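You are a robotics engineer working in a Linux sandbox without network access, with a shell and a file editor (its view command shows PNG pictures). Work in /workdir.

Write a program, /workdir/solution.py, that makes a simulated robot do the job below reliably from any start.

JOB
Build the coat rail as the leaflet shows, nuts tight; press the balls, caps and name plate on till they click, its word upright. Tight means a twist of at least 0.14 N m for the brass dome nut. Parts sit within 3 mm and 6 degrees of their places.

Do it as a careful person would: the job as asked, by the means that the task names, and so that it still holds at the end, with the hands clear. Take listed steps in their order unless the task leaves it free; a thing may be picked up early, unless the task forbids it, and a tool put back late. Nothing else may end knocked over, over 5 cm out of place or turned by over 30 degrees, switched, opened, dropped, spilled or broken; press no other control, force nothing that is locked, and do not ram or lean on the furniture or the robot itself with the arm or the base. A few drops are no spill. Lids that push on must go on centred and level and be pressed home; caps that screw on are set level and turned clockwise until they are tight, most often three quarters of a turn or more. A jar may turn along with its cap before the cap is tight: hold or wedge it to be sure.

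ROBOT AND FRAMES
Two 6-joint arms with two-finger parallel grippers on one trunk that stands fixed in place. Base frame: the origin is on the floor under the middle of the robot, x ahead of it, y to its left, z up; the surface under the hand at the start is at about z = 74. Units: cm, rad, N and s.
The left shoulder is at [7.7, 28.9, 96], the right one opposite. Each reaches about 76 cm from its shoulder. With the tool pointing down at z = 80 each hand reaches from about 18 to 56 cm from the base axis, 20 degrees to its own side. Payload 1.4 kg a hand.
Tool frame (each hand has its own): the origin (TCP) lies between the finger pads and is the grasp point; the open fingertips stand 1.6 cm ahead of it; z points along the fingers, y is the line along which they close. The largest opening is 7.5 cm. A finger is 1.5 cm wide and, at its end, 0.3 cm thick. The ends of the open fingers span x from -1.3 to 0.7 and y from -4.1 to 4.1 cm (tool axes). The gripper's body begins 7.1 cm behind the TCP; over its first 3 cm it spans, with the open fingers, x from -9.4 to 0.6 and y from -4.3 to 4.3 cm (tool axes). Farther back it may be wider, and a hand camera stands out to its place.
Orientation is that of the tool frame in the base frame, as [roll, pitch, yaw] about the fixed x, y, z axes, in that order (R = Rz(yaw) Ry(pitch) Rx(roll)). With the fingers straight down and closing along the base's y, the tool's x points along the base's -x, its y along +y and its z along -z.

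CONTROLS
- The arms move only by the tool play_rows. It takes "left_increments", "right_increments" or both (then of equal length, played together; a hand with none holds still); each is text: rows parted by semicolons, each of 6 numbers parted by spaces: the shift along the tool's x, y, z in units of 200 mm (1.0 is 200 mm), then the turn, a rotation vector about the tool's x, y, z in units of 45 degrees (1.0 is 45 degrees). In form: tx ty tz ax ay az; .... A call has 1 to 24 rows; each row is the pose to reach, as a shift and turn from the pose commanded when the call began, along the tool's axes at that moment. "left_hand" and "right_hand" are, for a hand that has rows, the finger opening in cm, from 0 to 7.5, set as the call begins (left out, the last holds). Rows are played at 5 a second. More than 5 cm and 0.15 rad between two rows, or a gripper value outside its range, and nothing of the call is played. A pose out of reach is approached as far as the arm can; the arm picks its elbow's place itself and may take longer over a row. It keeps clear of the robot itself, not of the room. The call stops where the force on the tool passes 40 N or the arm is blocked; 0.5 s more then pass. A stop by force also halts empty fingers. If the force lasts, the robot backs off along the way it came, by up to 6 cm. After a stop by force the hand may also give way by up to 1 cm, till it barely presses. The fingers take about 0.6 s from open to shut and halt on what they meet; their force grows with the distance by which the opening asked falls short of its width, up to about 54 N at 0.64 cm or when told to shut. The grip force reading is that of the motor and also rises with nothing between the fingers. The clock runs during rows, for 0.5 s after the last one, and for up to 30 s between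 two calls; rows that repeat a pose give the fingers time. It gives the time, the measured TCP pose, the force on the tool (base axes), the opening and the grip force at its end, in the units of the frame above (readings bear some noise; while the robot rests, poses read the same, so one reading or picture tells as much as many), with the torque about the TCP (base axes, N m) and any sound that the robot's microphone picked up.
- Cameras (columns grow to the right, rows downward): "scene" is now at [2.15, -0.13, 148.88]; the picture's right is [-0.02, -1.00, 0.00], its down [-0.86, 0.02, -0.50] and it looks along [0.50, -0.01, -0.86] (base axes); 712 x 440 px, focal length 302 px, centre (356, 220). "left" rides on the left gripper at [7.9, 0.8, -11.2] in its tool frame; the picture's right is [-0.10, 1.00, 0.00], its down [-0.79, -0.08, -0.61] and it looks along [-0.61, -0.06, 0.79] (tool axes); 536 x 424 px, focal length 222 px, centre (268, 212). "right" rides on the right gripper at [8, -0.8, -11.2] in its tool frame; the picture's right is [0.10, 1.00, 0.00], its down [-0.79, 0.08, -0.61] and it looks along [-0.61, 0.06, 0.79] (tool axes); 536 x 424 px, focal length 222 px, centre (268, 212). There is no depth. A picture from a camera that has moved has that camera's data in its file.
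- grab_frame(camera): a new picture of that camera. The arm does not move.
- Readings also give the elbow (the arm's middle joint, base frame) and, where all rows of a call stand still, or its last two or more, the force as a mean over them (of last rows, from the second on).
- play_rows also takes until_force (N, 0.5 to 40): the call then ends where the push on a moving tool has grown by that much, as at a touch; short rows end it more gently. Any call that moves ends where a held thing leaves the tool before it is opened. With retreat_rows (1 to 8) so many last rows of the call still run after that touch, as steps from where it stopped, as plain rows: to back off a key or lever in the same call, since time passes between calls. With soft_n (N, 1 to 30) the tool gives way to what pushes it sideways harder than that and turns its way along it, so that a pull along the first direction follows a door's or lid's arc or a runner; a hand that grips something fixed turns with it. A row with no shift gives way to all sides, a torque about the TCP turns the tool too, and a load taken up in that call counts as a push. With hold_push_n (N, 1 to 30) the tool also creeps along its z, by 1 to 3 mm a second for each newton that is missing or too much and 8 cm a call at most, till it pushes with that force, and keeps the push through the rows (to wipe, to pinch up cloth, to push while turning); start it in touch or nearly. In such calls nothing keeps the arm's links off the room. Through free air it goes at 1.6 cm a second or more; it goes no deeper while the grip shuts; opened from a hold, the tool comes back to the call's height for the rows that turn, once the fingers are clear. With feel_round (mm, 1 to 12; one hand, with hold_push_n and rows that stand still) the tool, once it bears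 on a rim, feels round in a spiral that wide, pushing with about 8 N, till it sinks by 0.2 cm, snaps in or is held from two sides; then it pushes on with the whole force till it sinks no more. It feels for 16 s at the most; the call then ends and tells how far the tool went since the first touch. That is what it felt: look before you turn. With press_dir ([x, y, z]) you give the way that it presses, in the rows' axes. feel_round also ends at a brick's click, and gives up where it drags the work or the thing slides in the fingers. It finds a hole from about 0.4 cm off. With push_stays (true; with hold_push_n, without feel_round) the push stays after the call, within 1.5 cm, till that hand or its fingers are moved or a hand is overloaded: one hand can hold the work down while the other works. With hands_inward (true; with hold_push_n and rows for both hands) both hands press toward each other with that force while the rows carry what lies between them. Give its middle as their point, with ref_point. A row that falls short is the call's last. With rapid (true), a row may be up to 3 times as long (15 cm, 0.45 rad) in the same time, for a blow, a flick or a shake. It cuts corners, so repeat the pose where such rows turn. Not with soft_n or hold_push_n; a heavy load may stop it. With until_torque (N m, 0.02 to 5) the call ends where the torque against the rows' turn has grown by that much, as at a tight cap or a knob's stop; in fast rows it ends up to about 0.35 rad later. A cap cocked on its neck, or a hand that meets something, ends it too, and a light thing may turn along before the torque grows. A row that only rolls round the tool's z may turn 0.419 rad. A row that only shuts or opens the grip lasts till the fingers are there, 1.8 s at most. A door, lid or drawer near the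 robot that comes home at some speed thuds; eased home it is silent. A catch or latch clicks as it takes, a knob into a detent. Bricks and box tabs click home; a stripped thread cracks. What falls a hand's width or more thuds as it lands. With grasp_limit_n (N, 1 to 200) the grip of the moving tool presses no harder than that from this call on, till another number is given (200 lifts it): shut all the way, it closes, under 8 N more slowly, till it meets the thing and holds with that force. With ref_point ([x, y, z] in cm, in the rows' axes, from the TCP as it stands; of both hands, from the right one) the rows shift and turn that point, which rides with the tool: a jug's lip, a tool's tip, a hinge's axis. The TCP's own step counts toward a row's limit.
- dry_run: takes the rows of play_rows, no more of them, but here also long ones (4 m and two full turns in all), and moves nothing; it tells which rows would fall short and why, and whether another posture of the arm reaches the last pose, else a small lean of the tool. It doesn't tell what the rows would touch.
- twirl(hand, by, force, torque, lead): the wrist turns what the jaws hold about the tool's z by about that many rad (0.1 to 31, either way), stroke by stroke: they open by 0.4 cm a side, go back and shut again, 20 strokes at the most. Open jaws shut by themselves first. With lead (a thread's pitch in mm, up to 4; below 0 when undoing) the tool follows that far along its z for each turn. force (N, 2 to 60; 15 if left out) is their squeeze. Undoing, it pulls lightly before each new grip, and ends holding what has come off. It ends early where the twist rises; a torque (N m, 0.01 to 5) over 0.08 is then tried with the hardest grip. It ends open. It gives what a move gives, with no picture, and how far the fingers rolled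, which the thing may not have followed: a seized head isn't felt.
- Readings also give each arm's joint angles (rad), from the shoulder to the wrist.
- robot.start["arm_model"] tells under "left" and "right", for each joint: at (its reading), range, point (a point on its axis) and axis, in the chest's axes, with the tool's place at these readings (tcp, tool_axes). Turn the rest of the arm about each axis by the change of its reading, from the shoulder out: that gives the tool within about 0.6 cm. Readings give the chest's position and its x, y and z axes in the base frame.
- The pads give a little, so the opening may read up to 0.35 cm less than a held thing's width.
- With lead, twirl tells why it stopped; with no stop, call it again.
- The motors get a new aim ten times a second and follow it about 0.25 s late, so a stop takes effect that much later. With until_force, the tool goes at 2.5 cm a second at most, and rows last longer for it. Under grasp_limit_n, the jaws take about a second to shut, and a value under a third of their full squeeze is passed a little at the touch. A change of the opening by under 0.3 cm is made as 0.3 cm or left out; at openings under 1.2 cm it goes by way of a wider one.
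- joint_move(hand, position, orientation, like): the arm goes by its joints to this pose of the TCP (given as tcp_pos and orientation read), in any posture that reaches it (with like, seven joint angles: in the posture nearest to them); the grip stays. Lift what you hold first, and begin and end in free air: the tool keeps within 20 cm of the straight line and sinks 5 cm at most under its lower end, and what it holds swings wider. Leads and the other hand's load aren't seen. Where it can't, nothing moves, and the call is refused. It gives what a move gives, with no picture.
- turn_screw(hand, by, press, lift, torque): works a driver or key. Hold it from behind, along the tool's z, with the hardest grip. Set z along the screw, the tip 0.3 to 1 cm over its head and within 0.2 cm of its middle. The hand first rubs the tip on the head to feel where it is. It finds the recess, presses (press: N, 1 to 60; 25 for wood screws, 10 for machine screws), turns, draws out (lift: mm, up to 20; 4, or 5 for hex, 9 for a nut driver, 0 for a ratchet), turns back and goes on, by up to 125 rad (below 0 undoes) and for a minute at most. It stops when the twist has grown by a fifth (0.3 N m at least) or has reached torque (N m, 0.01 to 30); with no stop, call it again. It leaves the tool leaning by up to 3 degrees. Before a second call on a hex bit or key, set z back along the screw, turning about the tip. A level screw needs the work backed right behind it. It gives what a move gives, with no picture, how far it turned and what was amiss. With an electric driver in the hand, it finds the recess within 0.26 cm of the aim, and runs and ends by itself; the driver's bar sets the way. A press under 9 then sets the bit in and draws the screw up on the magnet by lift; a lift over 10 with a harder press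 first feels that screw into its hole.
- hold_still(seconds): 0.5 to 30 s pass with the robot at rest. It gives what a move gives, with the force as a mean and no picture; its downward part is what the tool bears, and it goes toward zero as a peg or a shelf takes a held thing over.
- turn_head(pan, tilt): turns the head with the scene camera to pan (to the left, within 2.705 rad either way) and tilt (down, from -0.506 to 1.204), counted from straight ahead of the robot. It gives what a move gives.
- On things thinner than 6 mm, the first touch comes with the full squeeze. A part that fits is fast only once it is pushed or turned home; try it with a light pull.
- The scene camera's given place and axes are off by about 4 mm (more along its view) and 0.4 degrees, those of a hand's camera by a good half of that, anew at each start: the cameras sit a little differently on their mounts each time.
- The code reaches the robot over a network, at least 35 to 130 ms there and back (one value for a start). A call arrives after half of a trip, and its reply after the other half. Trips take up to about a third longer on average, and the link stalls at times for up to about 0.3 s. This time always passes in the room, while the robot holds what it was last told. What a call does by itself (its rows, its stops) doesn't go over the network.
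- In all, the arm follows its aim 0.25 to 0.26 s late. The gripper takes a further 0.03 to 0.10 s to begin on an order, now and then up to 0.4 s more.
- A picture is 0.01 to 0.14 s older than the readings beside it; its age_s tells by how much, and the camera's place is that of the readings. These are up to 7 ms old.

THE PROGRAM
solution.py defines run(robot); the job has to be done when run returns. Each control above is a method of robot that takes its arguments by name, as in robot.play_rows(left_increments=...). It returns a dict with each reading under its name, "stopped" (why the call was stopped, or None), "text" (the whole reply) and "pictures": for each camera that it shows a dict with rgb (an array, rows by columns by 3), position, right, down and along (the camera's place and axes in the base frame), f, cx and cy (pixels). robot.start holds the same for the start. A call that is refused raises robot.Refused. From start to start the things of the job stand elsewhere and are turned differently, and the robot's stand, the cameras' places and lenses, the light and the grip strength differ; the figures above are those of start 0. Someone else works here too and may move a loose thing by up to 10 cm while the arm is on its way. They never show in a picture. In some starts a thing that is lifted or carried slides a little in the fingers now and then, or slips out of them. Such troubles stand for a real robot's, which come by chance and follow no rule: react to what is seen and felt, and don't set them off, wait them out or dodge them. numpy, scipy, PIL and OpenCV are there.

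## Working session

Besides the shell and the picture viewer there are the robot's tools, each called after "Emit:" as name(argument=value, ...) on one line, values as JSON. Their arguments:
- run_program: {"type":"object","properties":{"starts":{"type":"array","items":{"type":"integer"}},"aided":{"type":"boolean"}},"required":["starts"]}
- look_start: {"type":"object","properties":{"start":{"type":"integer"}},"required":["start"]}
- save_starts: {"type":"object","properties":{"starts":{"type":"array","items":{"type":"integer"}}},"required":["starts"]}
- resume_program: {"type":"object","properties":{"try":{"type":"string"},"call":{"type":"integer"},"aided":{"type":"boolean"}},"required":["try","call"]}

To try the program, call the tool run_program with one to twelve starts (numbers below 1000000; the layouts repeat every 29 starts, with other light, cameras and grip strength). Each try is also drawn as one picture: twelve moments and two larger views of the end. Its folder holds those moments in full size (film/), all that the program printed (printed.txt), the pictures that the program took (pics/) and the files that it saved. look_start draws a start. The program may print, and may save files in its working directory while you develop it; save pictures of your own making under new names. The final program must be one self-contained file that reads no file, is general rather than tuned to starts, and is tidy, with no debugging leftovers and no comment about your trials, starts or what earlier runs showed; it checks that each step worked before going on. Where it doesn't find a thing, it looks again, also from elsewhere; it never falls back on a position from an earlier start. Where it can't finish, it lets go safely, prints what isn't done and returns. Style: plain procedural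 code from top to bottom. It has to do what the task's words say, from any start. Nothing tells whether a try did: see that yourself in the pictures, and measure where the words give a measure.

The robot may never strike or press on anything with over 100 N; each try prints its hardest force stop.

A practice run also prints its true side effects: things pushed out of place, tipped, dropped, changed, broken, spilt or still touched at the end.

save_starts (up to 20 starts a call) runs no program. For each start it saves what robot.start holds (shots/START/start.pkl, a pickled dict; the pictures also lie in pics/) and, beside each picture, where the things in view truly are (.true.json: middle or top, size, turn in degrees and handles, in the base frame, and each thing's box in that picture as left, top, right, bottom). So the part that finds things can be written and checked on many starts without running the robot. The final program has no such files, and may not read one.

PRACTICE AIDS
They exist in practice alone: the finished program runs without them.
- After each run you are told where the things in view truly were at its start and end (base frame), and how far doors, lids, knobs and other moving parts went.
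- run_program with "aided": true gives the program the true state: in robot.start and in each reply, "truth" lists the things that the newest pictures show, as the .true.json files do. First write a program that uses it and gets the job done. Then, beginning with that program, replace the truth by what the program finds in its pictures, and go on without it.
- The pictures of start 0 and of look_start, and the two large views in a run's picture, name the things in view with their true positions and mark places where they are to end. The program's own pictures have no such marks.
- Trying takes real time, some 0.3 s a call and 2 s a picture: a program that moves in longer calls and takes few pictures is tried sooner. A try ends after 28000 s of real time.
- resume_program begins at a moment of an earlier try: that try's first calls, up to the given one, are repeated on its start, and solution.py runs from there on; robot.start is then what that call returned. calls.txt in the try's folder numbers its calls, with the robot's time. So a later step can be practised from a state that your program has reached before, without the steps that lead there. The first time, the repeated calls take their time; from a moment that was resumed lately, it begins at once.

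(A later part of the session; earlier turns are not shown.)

Emit:
run_program(starts=[9,20,10,38,39,67,1,8,30,37,78,96], aided=true)

```text
start 9: the program ran to its end; ended at 280 s after 137 calls; force stops 0; side effects: none; picture: runs/035_start9/film.png
truly, at the start (base frame, cm): red back plate middle [48.0, 10.5, 75.7], turned -90.0 degrees; swan neck hook middle [57.6, 38.1, 77.3], turned -90.0 degrees; yellow back plate middle [48.0, 24.5, 75.7], turned -90.0 degrees; swan neck hook middle [79.7, 41.4, 77.3], turned 12.0 degrees; green back plate middle [48.0, 3.5, 75.7], turned -90.0 degrees; swan neck hook middle [73.5, 42.2, 77.3], turned 16.0 degrees; blue back plate middle [48.0, 17.5, 75.7], turned -90.0 degrees; swan neck hook middle [62.2, 49.4, 77.3], turned 71.0 degrees; brass dome nut middle [41.8, -15.6, 74.9], turned -138.0 degrees; white ball middle [43.5, -6.9, 75.0], turned -169.0 degrees; brass dome nut middle [66.2, -28.8, 75.7], turned -125.0 degrees; white ball middle [47.3, -3.8, 75.0], turned 89.0 degrees; brass dome nut middle [75.1, -31.7, 74.9], turned 73.0 degrees; white ball middle [52.8, -10.3, 75.0], turned -160.0 degrees; brass dome nut middle [40.7, 0.5, 74.9], turned -44.0 degrees; white ball middle [51.0, -26.1, 75.9], turned -138.0 degrees
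truly, at the end (base frame, cm): red back plate middle [48.0, 10.5, 75.7], turned -90.0 degrees; swan neck hook middle [57.6, 38.1, 77.3], turned -90.0 degrees; yellow back plate middle [48.0, 24.5, 75.7], turned -90.0 degrees; swan neck hook middle [79.7, 41.4, 77.3], turned 12.0 degrees; green back plate middle [48.0, 3.5, 75.7], turned -90.0 degrees; swan neck hook middle [73.5, 42.2, 77.3], turned 16.0 degrees; blue back plate middle [51.7, 14.6, 75.5], turned -90.0 degrees; swan neck hook middle [62.2, 49.4, 77.3], turned 71.0 degrees; brass dome nut middle [41.8, -15.6, 74.9], turned -138.0 degrees; white ball middle [43.5, -6.9, 75.0], turned -169.0 degrees; brass dome nut middle [66.2, -28.8, 75.7], turned -125.0 degrees; white ball middle [47.3, -3.8, 75.0], turned 89.0 degrees; brass dome nut middle [75.1, -31.7, 74.9], turned 73.0 degrees; white ball middle [52.8, -10.3, 75.0], turned -160.0 degrees; brass dome nut middle [40.7, 0.5, 74.9], turned -44.0 degrees; white ball middle [51.0, -26.1, 75.9], turned -138.0 degrees
gave up plate 3

start 20: the program ran to its end; ended at 957 s after 655 calls; force stops 0; side effects: none; picture: runs/035_start20/film.png
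truly, at the start (base frame, cm): red back plate middle [48.1, 15.3, 75.7], turned -80.0 degrees; swan neck hook middle [68.4, 43.3, 77.3], turned -66.0 degrees; yellow back plate middle [45.7, 29.1, 75.7], turned -80.0 degrees; swan neck hook middle [52.8, 47.3, 77.3], turned -81.0 degrees; green back plate middle [49.4, 8.4, 75.7], turned -80.0 degrees; swan neck hook middle [52.5, 40.8, 77.3], turned -89.0 degrees; blue back plate middle [46.9, 22.2, 75.7], turned -80.0 degrees; swan neck hook middle [45.2, 51.8, 77.3], turned -8.0 degrees; brass dome nut middle [47.7, -2.6, 74.9], turned 154.0 degrees; white ball middle [69.9, -34.2, 75.0], turned 80.0 degrees; brass dome nut middle [46.8, -31.2, 74.9], turned -100.0 degrees; white ball middle [57.3, -10.8, 75.0], turned 53.0 degrees; brass dome nut middle [43.2, -8.0, 74.9], turned 133.0 degrees; white ball middle [75.2, -15.7, 75.0], turned 144.0 degrees; brass dome nut middle [51.2, -33.8, 74.9], turned 0.0 degrees; white ball middle [51.2, -30.0, 75.0], turned -165.0 degrees
truly, at the end (base frame, cm): red back plate middle [48.1, 15.3, 75.7], turned -80.0 degrees; swan neck hook middle [68.4, 43.3, 77.3], turned -66.0 degrees; yellow back plate middle [45.7, 29.1, 75.7], turned -80.0 degrees; swan neck hook middle [52.8, 47.3, 77.3], turned -81.0 degrees; green back plate middle [49.4, 8.4, 75.7], turned -80.0 degrees; swan neck hook middle [63.1, 0.6, 80.3], turned -91.0 degrees; blue back plate middle [64.5, 0.5, 76.8], turned -90.0 degrees; swan neck hook middle [45.2, 51.8, 77.3], turned -8.0 degrees; brass dome nut middle [65.8, 0.5, 78.3], turned 130.0 degrees; white ball middle [69.9, -34.2, 75.0], turned 80.0 degrees; brass dome nut middle [46.8, -31.2, 74.9], turned -100.0 degrees; white ball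 middle [57.3, -10.8, 75.0], turned 53.0 degrees; brass dome nut middle [43.2, -8.0, 74.9], turned 133.0 degrees; white ball middle [75.2, -15.7, 75.0], turned 144.0 degrees; brass dome nut middle [51.2, -33.8, 74.9], turned 0.0 degrees; white ball middle [51.2, -30.0, 75.0], turned -165.0 degrees

start 10: the program ran to its end; ended at 875 s after 559 calls; force stops 0; side effects: cr board tipped; cr hook1 is still touched; picture: runs/035_start10/film.png
truly, at the start (base frame, cm): red back plate middle [42.7, 15.9, 75.7], turned -91.0 degrees; swan neck hook middle [80.1, 47.1, 77.3], turned -48.0 degrees; yellow back plate middle [42.9, 29.9, 75.7], turned -91.0 degrees; swan neck hook middle [38.8, 45.2, 77.3], turned 123.0 degrees; green back plate middle [42.6, 8.9, 75.7], turned -91.0 degrees; swan neck hook middle [55.1, 56.6, 77.3], turned 38.0 degrees; blue back plate middle [42.8, 22.9, 75.7], turned -91.0 degrees; swan neck hook middle [42.1, 53.9, 77.3], turned 105.0 degrees; brass dome nut middle [53.6, -21.9, 75.7], turned -54.0 degrees; white ball middle [40.2, 2.6, 75.1], turned 165.0 degrees; brass dome nut middle [70.2, -22.1, 74.9], turned -1.0 degrees; white ball middle [61.2, -30.0, 75.9], turned 12.0 degrees; brass dome nut middle [45.1, -10.3, 74.9], turned -163.0 degrees; white ball middle [47.7, 4.9, 75.2], turned -146.0 degrees; brass dome nut middle [42.4, -33.2, 74.9], turned 87.0 degrees; white ball middle [44.9, 8.8, 76.9], turned -45.0 degrees
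truly, at the end (base frame, cm): red back plate middle [42.7, 15.9, 75.7], turned -91.0 degrees; swan neck hook middle [80.1, 47.1, 77.3], turned -48.0 degrees; yellow back plate middle [42.9, 29.9, 75.7], turned -91.0 degrees; swan neck hook middle [24.6, -40.7, 98.6], turned -125.0 degrees; green back plate middle [42.6, 8.9, 75.7], turned -91.0 degrees; swan neck hook middle [55.1, 56.6, 77.3], turned 38.0 degrees; blue back plate middle [23.0, -41.5, 95.1], turned -125.0 degrees; swan neck hook middle [42.1, 53.9, 77.3], turned 105.0 degrees; brass dome nut middle [24.8, -42.3, 95.7], turned 100.0 degrees; white ball middle [40.2, 2.6, 75.1], turned 165.0 degrees; brass dome nut middle [70.2, -22.1, 74.9], turned -1.0 degrees; white ball middle [61.2, -30.0, 75.9], turned 12.0 degrees; brass dome nut middle [35.9, -9.3, 74.9], turned -159.0 degrees; white ball middle [47.7, 4.9, 75.2], turned -146.0 degrees; brass dome nut middle [42.4, -33.2, 74.9], turned 87.0 degrees; white ball middle [44.9, 8.8, 76.9], turned -45.0 degrees
gave up nut 3

start 38: the program ran to its end; ended at 986 s after 646 calls; force stops 0; side effects: none; picture: runs/035_start38/film.png
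truly, at the start (base frame, cm): red back plate middle [48.0, 10.5, 75.7], turned -90.0 degrees; swan neck hook middle [57.6, 38.1, 77.3], turned -90.0 degrees; yellow back plate middle [48.0, 24.5, 75.7], turned -90.0 degrees; swan neck hook middle [79.7, 41.4, 77.3], turned 12.0 degrees; green back plate middle [48.0, 3.5, 75.7], turned -90.0 degrees; swan neck hook middle [73.5, 42.2, 77.3], turned 16.0 degrees; blue back plate middle [48.0, 17.5, 75.7], turned -90.0 degrees; swan neck hook middle [62.2, 49.4, 77.3], turned 71.0 degrees; brass dome nut middle [41.8, -15.6, 74.9], turned -138.0 degrees; white ball middle [43.5, -6.9, 75.0], turned -169.0 degrees; brass dome nut middle [66.2, -28.8, 75.7], turned -125.0 degrees; white ball middle [47.3, -3.8, 75.0], turned 89.0 degrees; brass dome nut middle [75.1, -31.7, 74.9], turned 73.0 degrees; white ball middle [52.8, -10.3, 75.0], turned -160.0 degrees; brass dome nut middle [40.7, 0.5, 74.9], turned -44.0 degrees; white ball middle [51.0, -26.1, 75.9], turned -138.0 degrees
truly, at the end (base frame, cm): red back plate middle [48.0, 10.5, 75.7], turned -90.0 degrees; swan neck hook middle [63.1, 3.5, 80.3], turned -90.0 degrees; yellow back plate middle [48.0, 24.5, 75.7], turned -90.0 degrees; swan neck hook middle [79.7, 41.4, 77.3], turned 12.0 degrees; green back plate middle [64.6, 3.5, 76.8], turned -89.0 degrees; swan neck hook middle [73.5, 42.2, 77.3], turned 16.0 degrees; blue back plate middle [48.0, 17.5, 75.7], turned -90.0 degrees; swan neck hook middle [62.2, 49.4, 77.3], turned 71.0 degrees; brass dome nut middle [41.8, -15.6, 74.9], turned -138.0 degrees; white ball middle [43.5, -6.9, 75.0], turned -169.0 degrees; brass dome nut middle [66.2, -28.8, 75.7], turned -125.0 degrees; white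 ball middle [47.3, -3.8, 75.0], turned 89.0 degrees; brass dome nut middle [75.1, -31.7, 74.9], turned 73.0 degrees; white ball middle [52.8, -10.3, 75.0], turned -160.0 degrees; brass dome nut middle [65.8, 3.5, 78.3], turned 39.0 degrees; white ball middle [51.0, -26.1, 75.9], turned -138.0 degrees

start 39: the program ran to its end; ended at 895 s after 574 calls; force stops 0; side effects: none; picture: runs/035_start39/film.png
truly, at the start (base frame, cm): red back plate middle [42.7, 15.9, 75.7], turned -91.0 degrees; swan neck hook middle [80.1, 47.1, 77.3], turned -48.0 degrees; yellow back plate middle [42.9, 29.9, 75.7], turned -91.0 degrees; swan neck hook middle [38.8, 45.2, 77.3], turned 123.0 degrees; green back plate middle [42.6, 8.9, 75.7], turned -91.0 degrees; swan neck hook middle [55.1, 56.6, 77.3], turned 38.0 degrees; blue back plate middle [42.8, 22.9, 75.7], turned -91.0 degrees; swan neck hook middle [42.1, 53.9, 77.3], turned 105.0 degrees; brass dome nut middle [53.6, -21.9, 75.7], turned -54.0 degrees; white ball middle [40.2, 2.6, 75.1], turned 165.0 degrees; brass dome nut middle [70.2, -22.1, 74.9], turned -1.0 degrees; white ball middle [61.2, -30.0, 75.9], turned 12.0 degrees; brass dome nut middle [45.1, -10.3, 74.9], turned -163.0 degrees; white ball middle [47.7, 4.9, 75.2], turned -146.0 degrees; brass dome nut middle [42.4, -33.2, 74.9], turned 87.0 degrees; white ball middle [44.9, 8.8, 76.9], turned -45.0 degrees
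truly, at the end (base frame, cm): red back plate middle [42.7, 15.9, 75.7], turned -91.0 degrees; swan neck hook middle [41.2, 66.2, 77.3], turned -60.0 degrees; yellow back plate middle [59.7, 21.5, 76.8], turned -90.0 degrees; swan neck hook middle [58.1, 21.4, 80.3], turned -90.0 degrees; green back plate middle [59.7, 8.4, 76.8], turned -90.0 degrees; swan neck hook middle [58.2, 8.5, 80.3], turned -90.0 degrees; blue back plate middle [42.8, 22.9, 75.7], turned -91.0 degrees; swan neck hook middle [42.1, 53.9, 77.3], turned 105.0 degrees; brass dome nut middle [53.6, -21.9, 75.7], turned -54.0 degrees; white ball middle [40.2, 2.6, 75.1], turned 165.0 degrees; brass dome nut middle [70.2, -22.1, 74.9], turned -1.0 degrees; white ball middle [61.2, -30.0, 75.9], turned 12.0 degrees; brass dome nut middle [45.1, -10.3, 74.9], turned -163.0 degrees; white ball middle [56.5, 21.4, 84.0], turned 7.0 degrees; brass dome nut middle [42.4, -33.2, 74.9], turned 87.0 degrees; white ball middle [50.1, 45.0, 75.0], turned -75.0 degrees
brought hook
gave up ball 2

start 67: the program ran to its end; ended at 823 s after 560 calls; force stops 0; side effects: none; picture: runs/035_start67/film.png
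truly, at the start (base frame, cm): red back plate middle [48.0, 10.5, 75.7], turned -90.0 degrees; swan neck hook middle [57.6, 38.1, 77.3], turned -90.0 degrees; yellow back plate middle [48.0, 24.5, 75.7], turned -90.0 degrees; swan neck hook middle [79.7, 41.4, 77.3], turned 12.0 degrees; green back plate middle [48.0, 3.5, 75.7], turned -90.0 degrees; swan neck hook middle [73.5, 42.2, 77.3], turned 16.0 degrees; blue back plate middle [48.0, 17.5, 75.7], turned -90.0 degrees; swan neck hook middle [62.2, 49.4, 77.3], turned 71.0 degrees; brass dome nut middle [41.8, -15.6, 74.9], turned -138.0 degrees; white ball middle [43.5, -6.9, 75.0], turned -169.0 degrees; brass dome nut middle [66.2, -28.8, 75.7], turned -125.0 degrees; white ball middle [47.3, -3.8, 75.0], turned 89.0 degrees; brass dome nut middle [75.1, -31.7, 74.9], turned 73.0 degrees; white ball middle [52.8, -10.3, 75.0], turned -160.0 degrees; brass dome nut middle [40.7, 0.5, 74.9], turned -44.0 degrees; white ball middle [51.0, -26.1, 75.9], turned -138.0 degrees
truly, at the end (base frame, cm): red back plate middle [48.0, 10.5, 75.7], turned -90.0 degrees; swan neck hook middle [63.2, 16.4, 80.3], turned -90.0 degrees; yellow back plate middle [64.7, 16.4, 76.8], turned -90.0 degrees; swan neck hook middle [79.8, 41.3, 77.3], turned 12.0 degrees; green back plate middle [64.7, 3.4, 76.8], turned -90.0 degrees; swan neck hook middle [78.9, 44.2, 75.0], turned -46.0 degrees; blue back plate middle [48.0, 17.5, 75.7], turned -90.0 degrees; swan neck hook middle [63.2, 3.4, 80.3], turned -89.0 degrees; brass dome nut middle [41.8, -15.6, 74.9], turned -138.0 degrees; white ball middle [43.5, -6.9, 75.0], turned -169.0 degrees; brass dome nut middle [66.2, -28.8, 75.7], turned -125.0 degrees; white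 ball middle [61.6, 16.4, 84.0], turned -179.0 degrees; brass dome nut middle [75.1, -31.7, 74.9], turned 73.0 degrees; white ball middle [61.6, 3.4, 84.0], turned -98.0 degrees; brass dome nut middle [40.7, 0.5, 74.9], turned -44.0 degrees; white ball middle [51.0, -26.1, 75.9], turned -138.0 degrees

start 1: the program ran to its end; ended at 498 s after 243 calls; force stops 0; side effects: none; picture: runs/035_start1/film.png
truly, at the start (base frame, cm): red back plate middle [36.9, 14.2, 75.7], turned -93.0 degrees; swan neck hook middle [34.2, 42.4, 77.3], turned 47.0 degrees; yellow back plate middle [37.6, 28.2, 75.7], turned -93.0 degrees; swan neck hook middle [38.9, 63.1, 77.3], turned 2.0 degrees; green back plate middle [36.5, 7.2, 75.7], turned -93.0 degrees; swan neck hook middle [37.3, 51.4, 77.3], turned -136.0 degrees; blue back plate middle [37.2, 21.2, 75.7], turned -93.0 degrees; swan neck hook middle [56.9, 51.5, 77.3], turned -177.0 degrees; brass dome nut middle [45.8, 12.0, 74.9], turned 116.0 degrees; white ball middle [51.5, -29.0, 75.0], turned 72.0 degrees; brass dome nut middle [30.5, -8.6, 74.9], turned -130.0 degrees; white ball middle [56.9, -5.1, 75.0], turned -17.0 degrees; brass dome nut middle [39.8, -4.6, 74.9], turned 73.0 degrees; white ball middle [41.2, -26.9, 75.0], turned 115.0 degrees; brass dome nut middle [43.0, 7.2, 74.9], turned -142.0 degrees; white ball middle [69.7, -10.9, 75.0], turned -158.0 degrees
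truly, at the end (base frame, cm): red back plate middle [36.9, 14.2, 75.7], turned -93.0 degrees; swan neck hook middle [34.2, 42.4, 77.3], turned 47.0 degrees; yellow back plate middle [37.6, 28.2, 75.7], turned -93.0 degrees; swan neck hook middle [38.9, 63.1, 77.3], turned 2.0 degrees; green back plate middle [36.5, 7.2, 75.7], turned -93.0 degrees; swan neck hook middle [37.3, 51.4, 77.3], turned -136.0 degrees; blue back plate middle [37.2, 21.2, 75.7], turned -93.0 degrees; swan neck hook middle [56.9, 51.5, 77.3], turned -177.0 degrees; brass dome nut middle [45.8, 12.0, 74.9], turned 116.0 degrees; white ball middle [51.5, -29.0, 75.0], turned 72.0 degrees; brass dome nut middle [30.5, -8.6, 74.9], turned -130.0 degrees; white ball middle [56.9, -5.1, 75.0], turned -17.0 degrees; brass dome nut middle [46.9, 52.5, 74.9], turned 168.0 degrees; white ball middle [41.2, -26.9, 75.0], turned 115.0 degrees; brass dome nut middle [43.0, 7.2, 74.9], turned -142.0 degrees; white ball middle [55.2, -37.5, 75.0], turned 170.0 degrees
brought name
brought ball
brought nut

start 8: the program ran to its end; ended at 572 s after 262 calls; force stops 0; side effects: none; picture: runs/035_start8/film.png
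truly, at the start (base frame, cm): red back plate middle [32.0, 28.9, 75.7], turned -92.0 degrees; swan neck hook middle [31.3, 56.5, 77.3], turned -29.0 degrees; yellow back plate middle [32.6, 42.9, 75.7], turned -92.0 degrees; swan neck hook middle [40.6, 65.4, 77.3], turned -124.0 degrees; green back plate middle [31.7, 21.9, 75.7], turned -92.0 degrees; blue back plate middle [32.3, 35.9, 75.7], turned -92.0 degrees; swan neck hook middle [55.5, 61.1, 77.3], turned 60.0 degrees; brass dome nut middle [51.7, -4.7, 75.7], turned -30.0 degrees; white ball middle [40.5, -19.6, 75.0], turned 28.0 degrees; brass dome nut middle [47.8, -18.2, 74.9], turned -9.0 degrees; white ball middle [61.7, -2.4, 75.0], turned 162.0 degrees; brass dome nut middle [64.7, 7.9, 74.8], turned -59.0 degrees; white ball middle [25.9, 3.9, 75.0], turned -101.0 degrees; brass dome nut middle [27.6, -2.0, 74.9], turned -78.0 degrees; white ball middle [39.5, 22.3, 75.0], turned 73.0 degrees; copper cover cap middle [47.8, -11.8, 76.3], turned -88.0 degrees
truly, at the end (base frame, cm): red back plate middle [32.0, 28.9, 75.7], turned -92.0 degrees; swan neck hook middle [31.3, 56.5, 77.3], turned -29.0 degrees; yellow back plate middle [32.6, 42.9, 75.7], turned -92.0 degrees; swan neck hook middle [40.6, 65.4, 77.3], turned -124.0 degrees; green back plate middle [31.7, 21.9, 75.7], turned -92.0 degrees; swan neck hook middle [30.3, 71.0, 77.3], turned 101.0 degrees; blue back plate middle [32.3, 35.9, 75.7], turned -92.0 degrees; swan neck hook middle [55.5, 61.1, 77.3], turned 60.0 degrees; brass dome nut middle [51.7, -4.7, 75.7], turned -30.0 degrees; white ball middle [40.5, -19.6, 75.0], turned 28.0 degrees; brass dome nut middle [47.8, -18.2, 74.9], turned -9.0 degrees; white ball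 middle [45.5, -26.7, 75.0], turned -151.0 degrees; brass dome nut middle [31.3, 11.0, 75.1], turned -29.0 degrees; white ball middle [25.9, 3.9, 75.0], turned -101.0 degrees; brass dome nut middle [27.6, -2.0, 74.9], turned -78.0 degrees; white ball middle [39.5, 22.3, 75.0], turned 73.0 degrees
brought name
brought ball
brought nut

start 30: the program ran to its end; ended at 410 s after 208 calls; force stops 0; side effects: none; picture: runs/035_start30/film.png
truly, at the start (base frame, cm): red back plate middle [36.9, 14.2, 75.7], turned -93.0 degrees; swan neck hook middle [34.2, 42.4, 77.3], turned 47.0 degrees; yellow back plate middle [37.6, 28.2, 75.7], turned -93.0 degrees; swan neck hook middle [38.9, 63.1, 77.3], turned 2.0 degrees; green back plate middle [36.5, 7.2, 75.7], turned -93.0 degrees; swan neck hook middle [37.3, 51.4, 77.3], turned -136.0 degrees; blue back plate middle [37.2, 21.2, 75.7], turned -93.0 degrees; swan neck hook middle [56.9, 51.5, 77.3], turned -177.0 degrees; brass dome nut middle [45.8, 12.0, 74.9], turned 116.0 degrees; white ball middle [51.5, -29.0, 75.0], turned 72.0 degrees; brass dome nut middle [30.5, -8.6, 74.9], turned -130.0 degrees; white ball middle [56.9, -5.1, 75.0], turned -17.0 degrees; brass dome nut middle [39.8, -4.6, 74.9], turned 73.0 degrees; white ball middle [41.2, -26.9, 75.0], turned 115.0 degrees; brass dome nut middle [43.0, 7.2, 74.9], turned -142.0 degrees; white ball middle [69.7, -10.9, 75.0], turned -158.0 degrees
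truly, at the end (base frame, cm): red back plate middle [36.9, 14.2, 75.7], turned -93.0 degrees; swan neck hook middle [34.2, 42.4, 77.3], turned 47.0 degrees; yellow back plate middle [37.6, 28.2, 75.7], turned -93.0 degrees; swan neck hook middle [38.9, 63.1, 77.3], turned 2.0 degrees; green back plate middle [36.5, 7.2, 75.7], turned -93.0 degrees; swan neck hook middle [37.3, 51.4, 77.3], turned -136.0 degrees; blue back plate middle [37.2, 21.2, 75.7], turned -93.0 degrees; swan neck hook middle [56.9, 51.5, 77.3], turned -177.0 degrees; brass dome nut middle [45.8, 12.0, 74.9], turned 116.0 degrees; white ball middle [51.5, -29.0, 75.0], turned 72.0 degrees; brass dome nut middle [30.5, -8.6, 74.9], turned -130.0 degrees; white ball middle [56.9, -5.1, 75.0], turned -17.0 degrees; brass dome nut middle [46.7, 52.6, 74.9], turned 41.0 degrees; white ball middle [41.2, -26.9, 75.0], turned 115.0 degrees; brass dome nut middle [43.0, 7.2, 74.9], turned -142.0 degrees; white ball middle [55.3, -37.7, 75.0], turned 168.0 degrees
brought name
brought ball
brought nut

start 37: the program ran to its end; ended at 399 s after 200 calls; force stops 0; side effects: none; picture: runs/035_start37/film.png
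truly, at the start (base frame, cm): red back plate middle [32.0, 28.9, 75.7], turned -92.0 degrees; swan neck hook middle [31.3, 56.5, 77.3], turned -29.0 degrees; yellow back plate middle [32.6, 42.9, 75.7], turned -92.0 degrees; swan neck hook middle [40.6, 65.4, 77.3], turned -124.0 degrees; green back plate middle [31.7, 21.9, 75.7], turned -92.0 degrees; blue back plate middle [32.3, 35.9, 75.7], turned -92.0 degrees; swan neck hook middle [55.5, 61.1, 77.3], turned 60.0 degrees; brass dome nut middle [51.7, -4.7, 75.7], turned -30.0 degrees; white ball middle [40.5, -19.6, 75.0], turned 28.0 degrees; brass dome nut middle [47.8, -18.2, 74.9], turned -9.0 degrees; white ball middle [61.7, -2.4, 75.0], turned 162.0 degrees; brass dome nut middle [64.7, 7.9, 74.8], turned -59.0 degrees; white ball middle [25.9, 3.9, 75.0], turned -101.0 degrees; brass dome nut middle [27.6, -2.0, 74.9], turned -78.0 degrees; white ball middle [39.5, 22.3, 75.0], turned 73.0 degrees; copper cover cap middle [47.8, -11.8, 76.3], turned -88.0 degrees
truly, at the end (base frame, cm): red back plate middle [32.0, 28.9, 75.7], turned -92.0 degrees; swan neck hook middle [31.3, 56.5, 77.3], turned -29.0 degrees; yellow back plate middle [32.6, 42.9, 75.7], turned -92.0 degrees; swan neck hook middle [40.6, 65.4, 77.3], turned -124.0 degrees; green back plate middle [31.7, 21.9, 75.7], turned -92.0 degrees; swan neck hook middle [30.3, 71.0, 77.3], turned 101.0 degrees; blue back plate middle [32.3, 35.9, 75.7], turned -92.0 degrees; swan neck hook middle [55.5, 61.1, 77.3], turned 60.0 degrees; brass dome nut middle [51.7, -4.7, 75.7], turned -30.0 degrees; white ball middle [40.5, -19.6, 75.0], turned 28.0 degrees; brass dome nut middle [47.8, -18.2, 74.9], turned -9.0 degrees; white ball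 middle [32.4, 11.0, 75.0], turned -161.0 degrees; brass dome nut middle [26.2, 63.4, 75.1], turned 29.0 degrees; white ball middle [25.9, 3.9, 75.0], turned -101.0 degrees; brass dome nut middle [27.6, -2.0, 74.9], turned -78.0 degrees; white ball middle [39.5, 22.3, 75.0], turned 73.0 degrees
brought name
brought ball
brought nut

start 78: the program ran to its end; ended at 781 s after 333 calls; force stops 0; side effects: none; picture: runs/035_start78/film.png
truly, at the start (base frame, cm): red back plate middle [48.1, 15.3, 75.7], turned -80.0 degrees; swan neck hook middle [68.4, 43.3, 77.3], turned -66.0 degrees; yellow back plate middle [45.7, 29.1, 75.7], turned -80.0 degrees; swan neck hook middle [52.8, 47.3, 77.3], turned -81.0 degrees; green back plate middle [49.4, 8.4, 75.7], turned -80.0 degrees; swan neck hook middle [52.5, 40.8, 77.3], turned -89.0 degrees; blue back plate middle [46.9, 22.2, 75.7], turned -80.0 degrees; swan neck hook middle [45.2, 51.8, 77.3], turned -8.0 degrees; brass dome nut middle [47.7, -2.6, 74.9], turned 154.0 degrees; white ball middle [69.9, -34.2, 75.0], turned 80.0 degrees; brass dome nut middle [46.8, -31.2, 74.9], turned -100.0 degrees; white ball middle [57.3, -10.8, 75.0], turned 53.0 degrees; brass dome nut middle [43.2, -8.0, 74.9], turned 133.0 degrees; white ball middle [75.2, -15.7, 75.0], turned 144.0 degrees; brass dome nut middle [51.2, -33.8, 74.9], turned 0.0 degrees; copper cover cap middle [64.3, -26.1, 76.3], turned -90.0 degrees
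truly, at the end (base frame, cm): red back plate middle [48.1, 15.3, 75.7], turned -80.0 degrees; swan neck hook middle [68.4, 43.3, 77.3], turned -66.0 degrees; yellow back plate middle [45.7, 29.1, 75.7], turned -80.0 degrees; swan neck hook middle [52.8, 47.3, 77.3], turned -81.0 degrees; green back plate middle [49.4, 8.4, 75.7], turned -80.0 degrees; swan neck hook middle [52.5, 40.8, 77.3], turned -89.0 degrees; blue back plate middle [46.9, 22.2, 75.7], turned -80.0 degrees; swan neck hook middle [45.2, 51.8, 77.3], turned -8.0 degrees; brass dome nut middle [47.7, -2.6, 74.9], turned 154.0 degrees; white ball middle [69.9, -34.2, 75.0], turned 80.0 degrees; brass dome nut middle [46.8, -31.2, 74.9], turned -100.0 degrees; white ball middle [57.3, -10.8, 75.0], turned 53.0 degrees; brass dome nut middle [43.2, -8.0, 74.9], turned 133.0 degrees; white ball middle [42.7, -57.4, 75.0], turned 38.0 degrees; brass dome nut middle [51.2, -33.8, 74.9], turned 0.0 degrees; white ball middle [51.2, -30.0, 75.0], turned -165.0 degrees
brought ball

start 96: the program ran to its end; ended at 289 s after 160 calls; force stops 0; side effects: none; picture: runs/035_start96/film.png
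truly, at the start (base frame, cm): red back plate middle [48.0, 10.5, 75.7], turned -90.0 degrees; swan neck hook middle [57.6, 38.1, 77.3], turned -90.0 degrees; yellow back plate middle [48.0, 24.5, 75.7], turned -90.0 degrees; swan neck hook middle [79.7, 41.4, 77.3], turned 12.0 degrees; green back plate middle [48.0, 3.5, 75.7], turned -90.0 degrees; swan neck hook middle [73.5, 42.2, 77.3], turned 16.0 degrees; blue back plate middle [48.0, 17.5, 75.7], turned -90.0 degrees; swan neck hook middle [62.2, 49.4, 77.3], turned 71.0 degrees; brass dome nut middle [41.8, -15.6, 74.9], turned -138.0 degrees; white ball middle [43.5, -6.9, 75.0], turned -169.0 degrees; white ball middle [47.3, -3.8, 75.0], turned 89.0 degrees; white ball middle [52.8, -10.3, 75.0], turned -160.0 degrees; brass dome nut middle [40.7, 0.5, 74.9], turned -44.0 degrees; white ball middle [51.0, -26.1, 75.9], turned -138.0 degrees; copper cover cap middle [58.3, -34.6, 76.3], turned -86.0 degrees; copper cover cap middle [63.2, -23.1, 76.3], turned -86.0 degrees
truly, at the end (base frame, cm): red back plate middle [48.0, 10.5, 75.7], turned -90.0 degrees; swan neck hook middle [57.6, 38.1, 77.3], turned -90.0 degrees; yellow back plate middle [48.0, 24.5, 75.7], turned -90.0 degrees; swan neck hook middle [51.7, 54.0, 77.3], turned 0.0 degrees; green back plate middle [48.0, 3.5, 75.7], turned -90.0 degrees; swan neck hook middle [46.0, 63.2, 77.3], turned 0.0 degrees; blue back plate middle [48.0, 17.5, 75.7], turned -90.0 degrees; swan neck hook middle [62.2, 49.4, 77.3], turned 71.0 degrees; brass dome nut middle [41.8, -15.6, 74.9], turned -138.0 degrees; white ball middle [43.5, -6.9, 75.0], turned -169.0 degrees; brass dome nut middle [66.2, -28.8, 75.7], turned -125.0 degrees; white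 ball middle [47.3, -3.8, 75.0], turned 89.0 degrees; brass dome nut middle [51.6, -45.1, 74.9], turned 108.0 degrees; white ball middle [52.8, -10.3, 75.0], turned -160.0 degrees; brass dome nut middle [40.7, 0.5, 74.9], turned -44.0 degrees; white ball middle [51.0, -26.1, 75.9], turned -138.0 degrees
brought nut
brought hook
brought hook
```

```bash
cd /workdir; for s in 9 20 10 38 39 67 1 8 30 37 78 96; do echo "== $s"; grep -h "TROUBLE\|GAVE\|SWEEP\|BROUGHT\|MIRAGE\|Trace\|CHECKPOINT done\|>>" runs/035_start$s/log.txt | grep -v "until_torque\|torque against" | cut -c1-170 | head -22; done
```

```text
== 9
[82 154] TROUBLE a plate cannot be gripped
[97 192] TROUBLE a plate cannot be gripped
[135 272]    >> play_rows {} ['stopped in row 5 (right hand): the held thing left the tool; the commanded pose is now the measured one']
[135 274] TROUBLE the arm was stopped on its way
[136 275] GAVE UP plate 3 the arm was stopped on its way
== 20
[130 183] CHECKPOINT done plate 3 call 130 cpu 31 real 304
[182 262] CHECKPOINT done hook 3 call 182 cpu 40 real 414
[332 472] TROUBLE a nut has come off
[653 950] CHECKPOINT done nut 3 call 653 cpu 56 real 1548
== 10
[123 190] CHECKPOINT done plate 3 call 123 cpu 32 real 302
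[204 300] CHECKPOINT done hook 3 call 204 cpu 41 real 469
[222 345] TROUBLE a nut has moved
[534 824] TROUBLE a nut has come off
[556 866] TROUBLE the rail cannot be made out
[557 868] GAVE UP nut 3 the rail cannot be made out
== 38
[89 156] TROUBLE the plate is not held fit for its seat
[191 291] CHECKPOINT done plate 2 call 191 cpu 42 real 453
[245 367] CHECKPOINT done hook 2 call 245 cpu 52 real 549
[644 978] CHECKPOINT done nut 2 call 644 cpu 65 real 1541
== 39
[91 150] BROUGHT hook
[148 219] CHECKPOINT done plate 1 call 148 cpu 38 real 370
[239 339] CHECKPOINT done plate 2 call 239 cpu 51 real 544
[313 442] CHECKPOINT done hook 1 call 313 cpu 62 real 664
[386 544] CHECKPOINT done hook 2 call 386 cpu 73 real 781
[486 698]    >> play_rows {} ['heard: snap']
[495 710] CHECKPOINT done ball 1 call 495 cpu 86 real 970
[515 759] TROUBLE a ball has moved
[544 824] TROUBLE a ball has moved
[572 890] TROUBLE a ball has moved
[573 892] GAVE UP ball 2 a ball has moved
== 67
[119 179] CHECKPOINT done plate 1 call 119 cpu 30 real 302
[177 255] CHECKPOINT done plate 2 call 177 cpu 39 real 426
[228 326] CHECKPOINT done hook 1 call 228 cpu 49 real 526
[242 359] TROUBLE the fingers missed a hook
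[328 488] CHECKPOINT done hook 2 call 328 cpu 68 real 709
[373 557]    >> play_rows {} ['heard: snap']
[382 570] CHECKPOINT done ball 1 call 382 cpu 81 real 821
[444 659]    >> play_rows {} ['heard: snap']
[453 672] CHECKPOINT done ball 2 call 453 cpu 91 real 948
[549 801]    >> play_rows {} ['heard: snap']
[558 816] CHECKPOINT done name 0 call 558 cpu 104 real 1125
== 1
[76 137] SWEEP left name [66.437  2.061 74.508] [-0. -8.  0.] yaw 62 pitch 9 [-0.607  0.323 -0.727] 74.608
[93 180] SWEEP left name [66.566  0.812 74.577] [-0. -8.  0.] yaw 66 pitch 6 [-0.601  0.263 -0.755] 74.677
[108 219] SWEEP right name [66.761 -0.302 74.501] [-0. -6.  0.] yaw 115 pitch 13 [-0.694 -0.328 -0.641] 74.601
[122 254] SWEEP right name [67.347 -4.547 74.466] [-2.071 -7.727  0.   ] yaw -83 pitch -11 [0.813 0.099 0.574] 74.600
[155 313] BROUGHT name
[163 337] SWEEP right ball [ 69.588 -10.992  75.046] [-2.071 -7.727  0.   ] yaw -20 pitch 45 [0.305 0.86  0.409] 74.808
[194 393] BROUGHT ball
[202 415] SWEEP right nut [39.784 -4.697 74.84 ] [-1.     1.732  0.   ] yaw 19 pitch 15 [-0.322  0.946  0.028] 74.255
[242 494] BROUGHT nut
== 8
[78 140] SWEEP left name [68.575  3.359 74.527] [-0. -8.  0.] yaw -88 pitch 39 [0.692 0.027 0.722] 74.627
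[95 188] SWEEP left name [69.106  2.227 74.452] [-2.071 -7.727  0.   ] yaw 68 pitch 6 [-0.61   0.242 -0.755] 74.600
[111 227] SWEEP left name [68.797  0.819 74.568] [-2.071 -7.727  0.   ] yaw -115 pitch 16 [ 0.577 -0.271  0.77 ] 74.668
[127 269] SWEEP right name [68.86  -0.372 74.554] [-2.071 -7.727  0.   ] yaw -75 pitch -14 [0.686 0.179 0.705] 74.654
[141 305] SWEEP right name [68.402 -1.431 74.621] [-2.071 -7.727  0.   ] yaw -70 pitch -5 [0.716 0.258 0.649] 74.721
[155 347] SWEEP right name [66.92  -7.463 74.549] [-4.    -6.928  0.   ] yaw -76 pitch -9 [0.829 0.209 0.519] 74.649
[184 403] BROUGHT name
[192 428] SWEEP right ball [61.787 -2.503 75.008] [-0. -8.  0.] yaw 14 pitch 34 [-0.239  0.924  0.298] 74.250
[222 483] BROUGHT ball
[231 509] SWEEP left nut [64.643  8.009 74.875] [-3.     5.196  0.   ] yaw 5 pitch 39 [-0.08   0.973 -0.216] 74.576
[261 567] BROUGHT nut
== 30
[76 138] SWEEP left name [66.349  2.178 74.548] [-0. -8.  0.] yaw 21 pitch 39 [-0.312  0.798 -0.516] 74.538
[91 176] SWEEP right name [67.314 -5.57  74.646] [-2.071 -7.727  0.   ] yaw -26 pitch 35 [0.352 0.735 0.579] 74.569
[121 230] BROUGHT name
[129 253] SWEEP right ball [ 69.642 -10.884  75.026] [-2.071 -7.727  0.   ] yaw -29 pitch 33 [0.363 0.662 0.655] 74.369
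[160 312] BROUGHT ball
[168 334] SWEEP right nut [39.778 -4.578 74.813] [-1.     1.732  0.   ] yaw 26 pitch 4 [-0.436  0.899  0.027] 74.258
[207 406] BROUGHT nut
== 37
[75 136] SWEEP left name [68.592  3.288 74.392] [-0. -8.  0.] yaw 39 pitch 19 [-0.393  0.481 -0.783] 74.440
[90 175] SWEEP right name [67.131 -4.726 74.338] [-2.071 -7.727  0.   ] yaw -22 pitch 36 [0.328 0.802 0.5  ] 74.298
[120 228] BROUGHT name
[129 253] SWEEP right ball [61.589 -2.378 74.793] [-0. -8.  0.] yaw -1 pitch 40 [0.016 0.933 0.36 ] 74.370
[159 309] BROUGHT ball
[168 336] SWEEP left nut [64.648  8.032 74.818] [-3.     5.196  0.   ] yaw 13 pitch 41 [-0.227  0.958 -0.175] 74.383
[199 396] BROUGHT nut
== 78
[75 132] SWEEP left name [76.408 16.072 74.64 ] [0. 8. 0.] yaw 76 pitch 9 [-0.665  0.171 -0.727] 74.740
[91 172] SWEEP left name [76.447 16.226 74.577] [0. 8. 0.] yaw 61 pitch 26 [-0.633  0.352 -0.689] 74.677
[107 211] SWEEP left name [76.327 16.296 74.695] [0. 8. 0.] yaw -91 pitch 22 [ 0.728 -0.007  0.686] 74.795
[124 253] SWEEP left name [76.482 16.42  74.634] [0. 6. 0.] yaw 81 pitch 13 [-0.699  0.114 -0.706] 74.734
[140 292] SWEEP left name [76.608 16.354 74.494] [0. 8. 0.] yaw 83 pitch 2 [-0.681  0.08  -0.728] 74.600
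[158 337] SWEEP left name [76.626 16.78  74.562] [0. 8. 0.] yaw 58 pitch 26 [-0.6    0.377 -0.706] 74.662
[175 380] SWEEP left name [76.666 16.866 74.508] [0. 8. 0.] yaw 69 pitch 22 [-0.674  0.264 -0.69 ] 74.608
[192 427] SWEEP left name [76.616 16.918 74.569] [0. 8. 0.] yaw -94 pitch 24 [ 0.697 -0.054  0.715] 74.669
[209 473] SWEEP left name [76.604 17.148 74.647] [0. 8. 0.] yaw 83 pitch 15 [-0.696  0.082 -0.713] 74.747
[226 518] SWEEP left name [76.797 17.253 74.437] [0. 8. 0.] yaw 64 pitch 16 [-0.609  0.295 -0.737] 74.600
[244 564] SWEEP left name [76.75  17.496 74.483] [0. 8. 0.] yaw -94 pitch 18 [ 0.699 -0.053  0.713] 74.600
[260 604] SWEEP left name [76.85  17.85  74.511] [0. 8. 0.] yaw -73 pitch 33 [0.724 0.218 0.654] 74.611
[277 649] TROUBLE in gather a name cannot be gripped
[288 680] SWEEP right ball [ 75.031 -15.759  75.054] [-0. -8.  0.] yaw -48 pitch 28 [0.508 0.458 0.729] 75.410
[302 718] SWEEP right ball [ 74.836 -22.111  74.922] [-0. -8.  0.] yaw -30 pitch 41 [0.417 0.73  0.541] 74.546
[332 778] BROUGHT ball
== 96
[75 137] SWEEP right nut [ 74.984 -31.825  74.776] [-4.    -6.928  0.   ] yaw -71 pitch 27 [0.666 0.229 0.71 ] 74.305
[106 189] BROUGHT nut
[134 237] BROUGHT hook
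[159 284] BROUGHT hook
```

```bash
cd /workdir; grep -n "" runs/035_start10/log.txt | awk -F: '$1>0' | sed -n '/done hook 3/,$p' | cut -c1-210 | awk 'NR<45 || /TROUBLE|started|pull|check/' | head -90; tail -40 runs/035_start10/log.txt | cut -c1-200
```

```text
95:[204 300] CHECKPOINT done hook 3 call 204 cpu 41 real 469
96:[214 331] examine left nut [ 45.013 -10.325  74.85 ] -> [ 45.106 -10.37   75.119] tilt 0 yaw 0 [0.312 0.514 0.581]
97:[214 331]       truth [45.1, -10.3, 74.9] err [ 0.01 -0.07  0.22] yaw -163.000 tilt 0
98:[214 331] plan left direct 10.278 3.640 yaw 10 pitch 40 [2.14]
99:[220 341]    rail [ 0.181  0.036 -0.03 ] -0.002 [0.635 0.491 0.474] [-0.436  1.042 -0.231]
100:[222 345]    over [0.031 0.023 0.004] 0.020
101:[222 345] TROUBLE a nut has moved
102:[229 356]    rail [ 0.178 -0.033  0.037] -0.007 [0.432 0.615 0.652] [1.536 0.941 0.48 ]
103:[229 356] check nut 3 [0.466 0.066 0.184] [-0.01   0.006  0.   ] [0.058 0.073 0.083]
104:[229 356]       truth [53.6, -21.9, 75.7] err [ 7.72 22.38  2.89] yaw -54.000 tilt 0
105:[238 381] examine right nut [ 53.562 -22.401  75.75 ] -> [ 53.574 -22.017  75.758] tilt 0 yaw -0 [0.438 0.344 0.575]
106:[238 381]       truth [53.6, -21.9, 75.7] err [-0.03 -0.12  0.06] yaw -54.000 tilt 0
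107:[238 381] plan right direct 10.356 3.640 yaw -30 pitch 50 [2.14]
108:[244 391]    rail [ 0.089  0.027 -0.263] -0.003 [0.553 0.466 0.28 ] [ 1.628  0.117 -0.429]
109:[246 397]    over [-0.031  0.053 -0.037] 0.369
110:[248 399]    down [ 0.02   0.041 -0.025] [ 1.4 -1.1 -0.7]
111:[249 400]    shut 2.060 2.140
112:[251 402]    held [-0.01  -0.009 -0.045] [-0.001 -0.005  0.   ] [0.5] 2.060
113:[255 407]    held [-0.002  0.006 -0.028] [ 0.    -0.001  0.   ] [0.286] 2.060
114:[255 407]    hover [ 0.106 -0.157  1.81 ] [-0.23   0.065  0.088] 0.307 yaw -0 pitch 50
115:[257 408]    held [ 0.005  0.009 -0.002] [-0.     0.004 -0.   ] [0.152] 2.060
116:[257 408]    hover [-0.017 -0.033  1.581] [-0.286  0.064  0.083] 0.282 yaw 0 pitch 50
117:[259 409]    held [-0.001 -0.003 -0.022] [ 0.    -0.001  0.   ] [0.127] 2.060
118:[259 409]    hover [0.01  0.003 1.289] [-0.234  0.07   0.115] 0.303 yaw 0 pitch 50
119:[261 410]    held [-0.004 -0.014 -0.038] [ 0.    -0.002  0.   ] [0.122] 2.060
120:[261 410]    hover [-0.025  0.031  0.947] [-0.243  0.105  0.131] 0.309 yaw 0 pitch 50
121:[261 410] CHECKPOINT hover nut 3 call 261 cpu 60 real 601
122:[262 411]    lower 0.200 [-0.022  0.101  0.867] [-0.2  1.1  0.7]
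123:[263 412]    lower 0.400 [-0.009  0.069  0.618] [ 0.2 -0.9 -0.5]
124:[264 413]    lower 0.600 [0.02  0.03  0.569] [-2.3 -1.7  2.9]
125:[265 413]    lower 0.800 [ 0.061 -0.026  0.553] [-3.  -0.3  5.4]
126:[266 414]    lower 1.000 [ 0.061 -0.058  0.474] [-3.4 -2.5  6. ]
127:[268 416]    started 0.23 0.00 0.23 [ 0.207 -0.097  0.485] F [-6.2 -2.8  3.5] T [ 0.11 -0.11  0.01] gap 2.100
128:[270 418]    pull [-0.051  0.013  0.258] [ 0.4 -1.6 -4.4]
129:[271 419]    pull [-0.217  0.123  0.63 ] [-0.3 -1.3 -6.5]
130:[274 423]    stroke 0.0 0.00 0.22 True [-0.016  0.014  0.278] F [-2.3 -2.  -0.3] T [-0.03  0.03  0.07] gap 2.050
131:[276 426]    stroke 0.2 0.00 0.22 True [ 0.223 -0.005  0.53 ] F [-1.4 -1.   0.1] T [-0.13 -0.08  0.05] gap 2.060
132:[278 429]    stroke 0.4 0.00 0.22 True [-0.017 -0.037  0.279] F [-0.9 -2.6  0.7] T [-0.03 -0.11  0.01] gap 2.080
133:[280 432]    stroke 0.7 0.01 0.22 True [0.072 0.017 0.429] F [-0.5 -0.4  1. ] T [0.04 0.02 0.09] gap 2.030
134:[282 435]    stroke 0.9 0.00 0.22 True [0.136 0.002 0.48 ] F [ 2.2  0.1 -0.1] T [-0.1   0.17  0.08] gap 2.100
135:[284 438]    stroke 1.1 0.00 0.22 True [ 0.096 -0.104  0.32 ] F [-3.4 -2.2  0.6] T [-0.09 -0.08  0.06] gap 2.030
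136:[286 441]    stroke 1.3 0.01 0.22 True [0.124 0.017 0.371] F [-0.1 -0.8 -0.5] T [-0.24 -0.09  0.08] gap 2.080
137:[288 444]    stroke 1.5 0.00 0.22 True [-0.044  0.064  0.35 ] F [-2.2 -1.8  0.1] T [-0.02  0.13  0.04] gap 2.060
138:[290 447]    stroke 1.7 0.01 0.22 True [0.154 0.051 0.409] F [-0.4 -1.7 -0.4] T [-0.06  0.1   0.09] gap 2.050
262:[534 824] TROUBLE a nut has come off
266:[556 866] TROUBLE the rail cannot be made out
[472 729]    stroke 21.3 0.00 0.22 True [-0.054  0.045  0.588] F [ 1.3 -0.9 -0.2] T [-0.16  0.05  0.04] gap 2.060
[474 732]    stroke 21.5 0.00 0.22 True [-0.056 -0.028  0.706] F [-2.  -1.9  0.2] T [-0.05 -0.02  0.08] gap 2.020
[476 735]    stroke 21.7 0.01 0.21 True [-0.15   0.054  0.427] F [-1.6 -1.5  0.8] T [-0.04  0.    0.09] gap 2.080
[478 738]    stroke 21.9 0.01 0.22 True [-0.155 -0.008  0.69 ] F [-0.7 -2.8  0.2] T [-0.13 -0.01  0.06] gap 2.020
[480 741]    stroke 22.2 0.00 0.22 True [-0.071 -0.027  0.67 ] F [-1.5 -1.9 -0.5] T [-0.14 -0.01  0.05] gap 2.050
[482 744]    stroke 22.4 0.01 0.22 True [-0.13   0.04   0.536] F [-0.1 -2.1 -0.1] T [-0.05  0.02  0.05] gap 2.030
[484 747]    stroke 22.6 0.01 0.22 True [-0.06  -0.021  0.599] F [ 0.  -1.8  0.1] T [-0.17 -0.03  0.1 ] gap 2.050
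[486 750]    stroke 22.8 0.00 0.22 True [-0.075  0.035  0.678] F [-2.2 -2.9 -0.3] T [-0.01 -0.06  0.05] gap 2.030
[488 753]    stroke 23.0 0.00 0.22 True [-0.134  0.027  0.568] F [-0.7 -1.4  1.4] T [-0.19  0.05  0.04] gap 2.030
[490 756]    stroke 23.2 0.01 0.22 True [-0.095  0.019  0.56 ] F [-1.1 -3.   0.1] T [-0.1  -0.05  0.04] gap 2.060
[492 759]    stroke 23.4 0.01 0.22 True [-0.108  0.     0.649] F [-0.1 -0.5  0.2] T [-0.12 -0.06  0.02] gap 2.020
[494 762]    stroke 23.7 0.00 0.22 True [-0.12  -0.019  0.713] F [ 0.3 -3.1  0.6] T [-0.19  0.06  0.04] gap 2.020
[496 765]    stroke 23.9 0.00 0.22 True [-0.26   0.046  0.562] F [-1.9 -2.2 -0.3] T [-0.19  0.01  0.01] gap 2.030
[498 768]    stroke 24.1 0.01 0.22 True [-0.16   0.059  0.591] F [-1.2 -1.8 -0.2] T [-0.13  0.    0.02] gap 2.030
[500 771]    stroke 24.3 0.00 0.22 True [-0.239  0.06   0.671] F [-2.9 -2.4  0.1] T [0.02 0.05 0.05] gap 2.000
[502 774]    stroke 24.5 0.00 0.22 True [-0.109  0.047  0.579] F [-1.2 -2.3 -0.3] T [ 0.01 -0.09  0.06] gap 2.030
[504 778]    stroke 24.7 0.00 0.22 True [-0.19   0.058  0.631] F [-0.9 -1.2 -0.6] T [-0.25  0.08  0.07] gap 2.030
[506 781]    stroke 25.0 0.00 0.22 True [-0.216 -0.018  0.732] F [-3.6 -2.7 -0.1] T [ 0.07 -0.07  0.06] gap 2.000
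[508 784]    stroke 25.2 0.01 0.22 True [-0.134  0.057  0.708] F [-1.8 -2.6  0. ] T [0.02 0.   0.07] gap 2.020
[510 787]    stroke 25.4 0.00 0.22 True [-0.177 -0.012  0.665] F [-2.4 -2.2  0.2] T [-0.15  0.05  0.06] gap 2.000
[512 790]    stroke 25.6 0.01 0.22 True [-0.174  0.015  0.569] F [-0.1 -1.6  0.9] T [-0.22  0.03  0.08] gap 2.030
[514 793]    stroke 25.8 0.00 0.22 True [-0.196 -0.009  0.612] F [-0.8 -1.5  0.3] T [-0.15  0.04  0.04] gap 2.030
[516 796]    stroke 26.0 0.00 0.21 True [-0.272 -0.048  0.58 ] F [-1.3 -1.4 -0.2] T [-0.29  0.    0.09] gap 2.020
[518 799]    stroke 26.2 0.00 0.22 True [-0.265  0.004  0.602] F [ 1.1 -1.2  0.1] T [-0.19  0.03  0.01] gap 1.980
[520 802]    stroke 26.5 0.01 0.22 True [-0.165 -0.01   0.685] F [ 0.1 -0.7  0.1] T [-0.23  0.02  0.07] gap 2.000
[522 805]    stroke 26.7 0.01 0.22 True [-0.22 -0.02  0.72] F [ 3.5  0.9 -0.4] T [-0.12  0.04  0.02] gap 1.980
[524 808]    stroke 26.9 0.01 0.22 True [-0.339 -0.088  0.744] F [-4.7 -2.4  2.1] T [-0.05 -0.01  0.07] gap 1.820
[526 812]    stroke 27.1 0.01 0.22 True [-0.219  0.033  0.803] F [ 2.1  0.5 -0.2] T [-0.23  0.02  0.07] gap 2.000
[528 814]    stroke 27.3 0.01 0.22 True [-0.327 -0.097  0.694] F [-3.  -2.8 -0.2] T [ 0.05 -0.02  0.04] gap 1.860
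[530 817]    stroke 27.5 0.01 0.21 True [-0.181  0.036  0.701] F [ 1.7  1.4 -0.5] T [-0.25  0.04  0.08] gap 2.020
[532 820]    stroke 27.7 0.01 0.22 True [-0.194  0.028  0.728] F [ 0.  -2.6  0.2] T [-0.19  0.02  0.04] gap 1.980
[534 822]    >> play_rows {'rapid': True, 'until_torque': 0.14, 'right_hand': 0.0} ['stopped in row 4 (right hand): the torque grew by the amount asked; the commanded pose is now the measured one']
[534 824]    stroke 28.0 0.00 0.13 False [-0.635 -0.248  1.14 ] F [0.1 1.7 2.4] T [ 0.    0.23 -0.03] gap 0.700
[534 824] TROUBLE a nut has come off
[543 843]    rail [-0.029 -0.051 -0.253] -0.001 [0.035 0.02  0.038] [ 0.401 -2.136  2.295]
[549 852]    rail [-0.007 -0.002 -0.042] 0.000 [0.031 0.026 0.027] [ 0.007  0.018 -0.024]
[556 866]    rail [-0.106  0.009 -0.239] 0.000 [0.037 0.024 0.026] [ 2.109 -1.704 -0.27 ]
[556 866] TROUBLE the rail cannot be made out
[557 868] GAVE UP nut 3 the rail cannot be made out
[559 875] END cpu 62 real 1412
```

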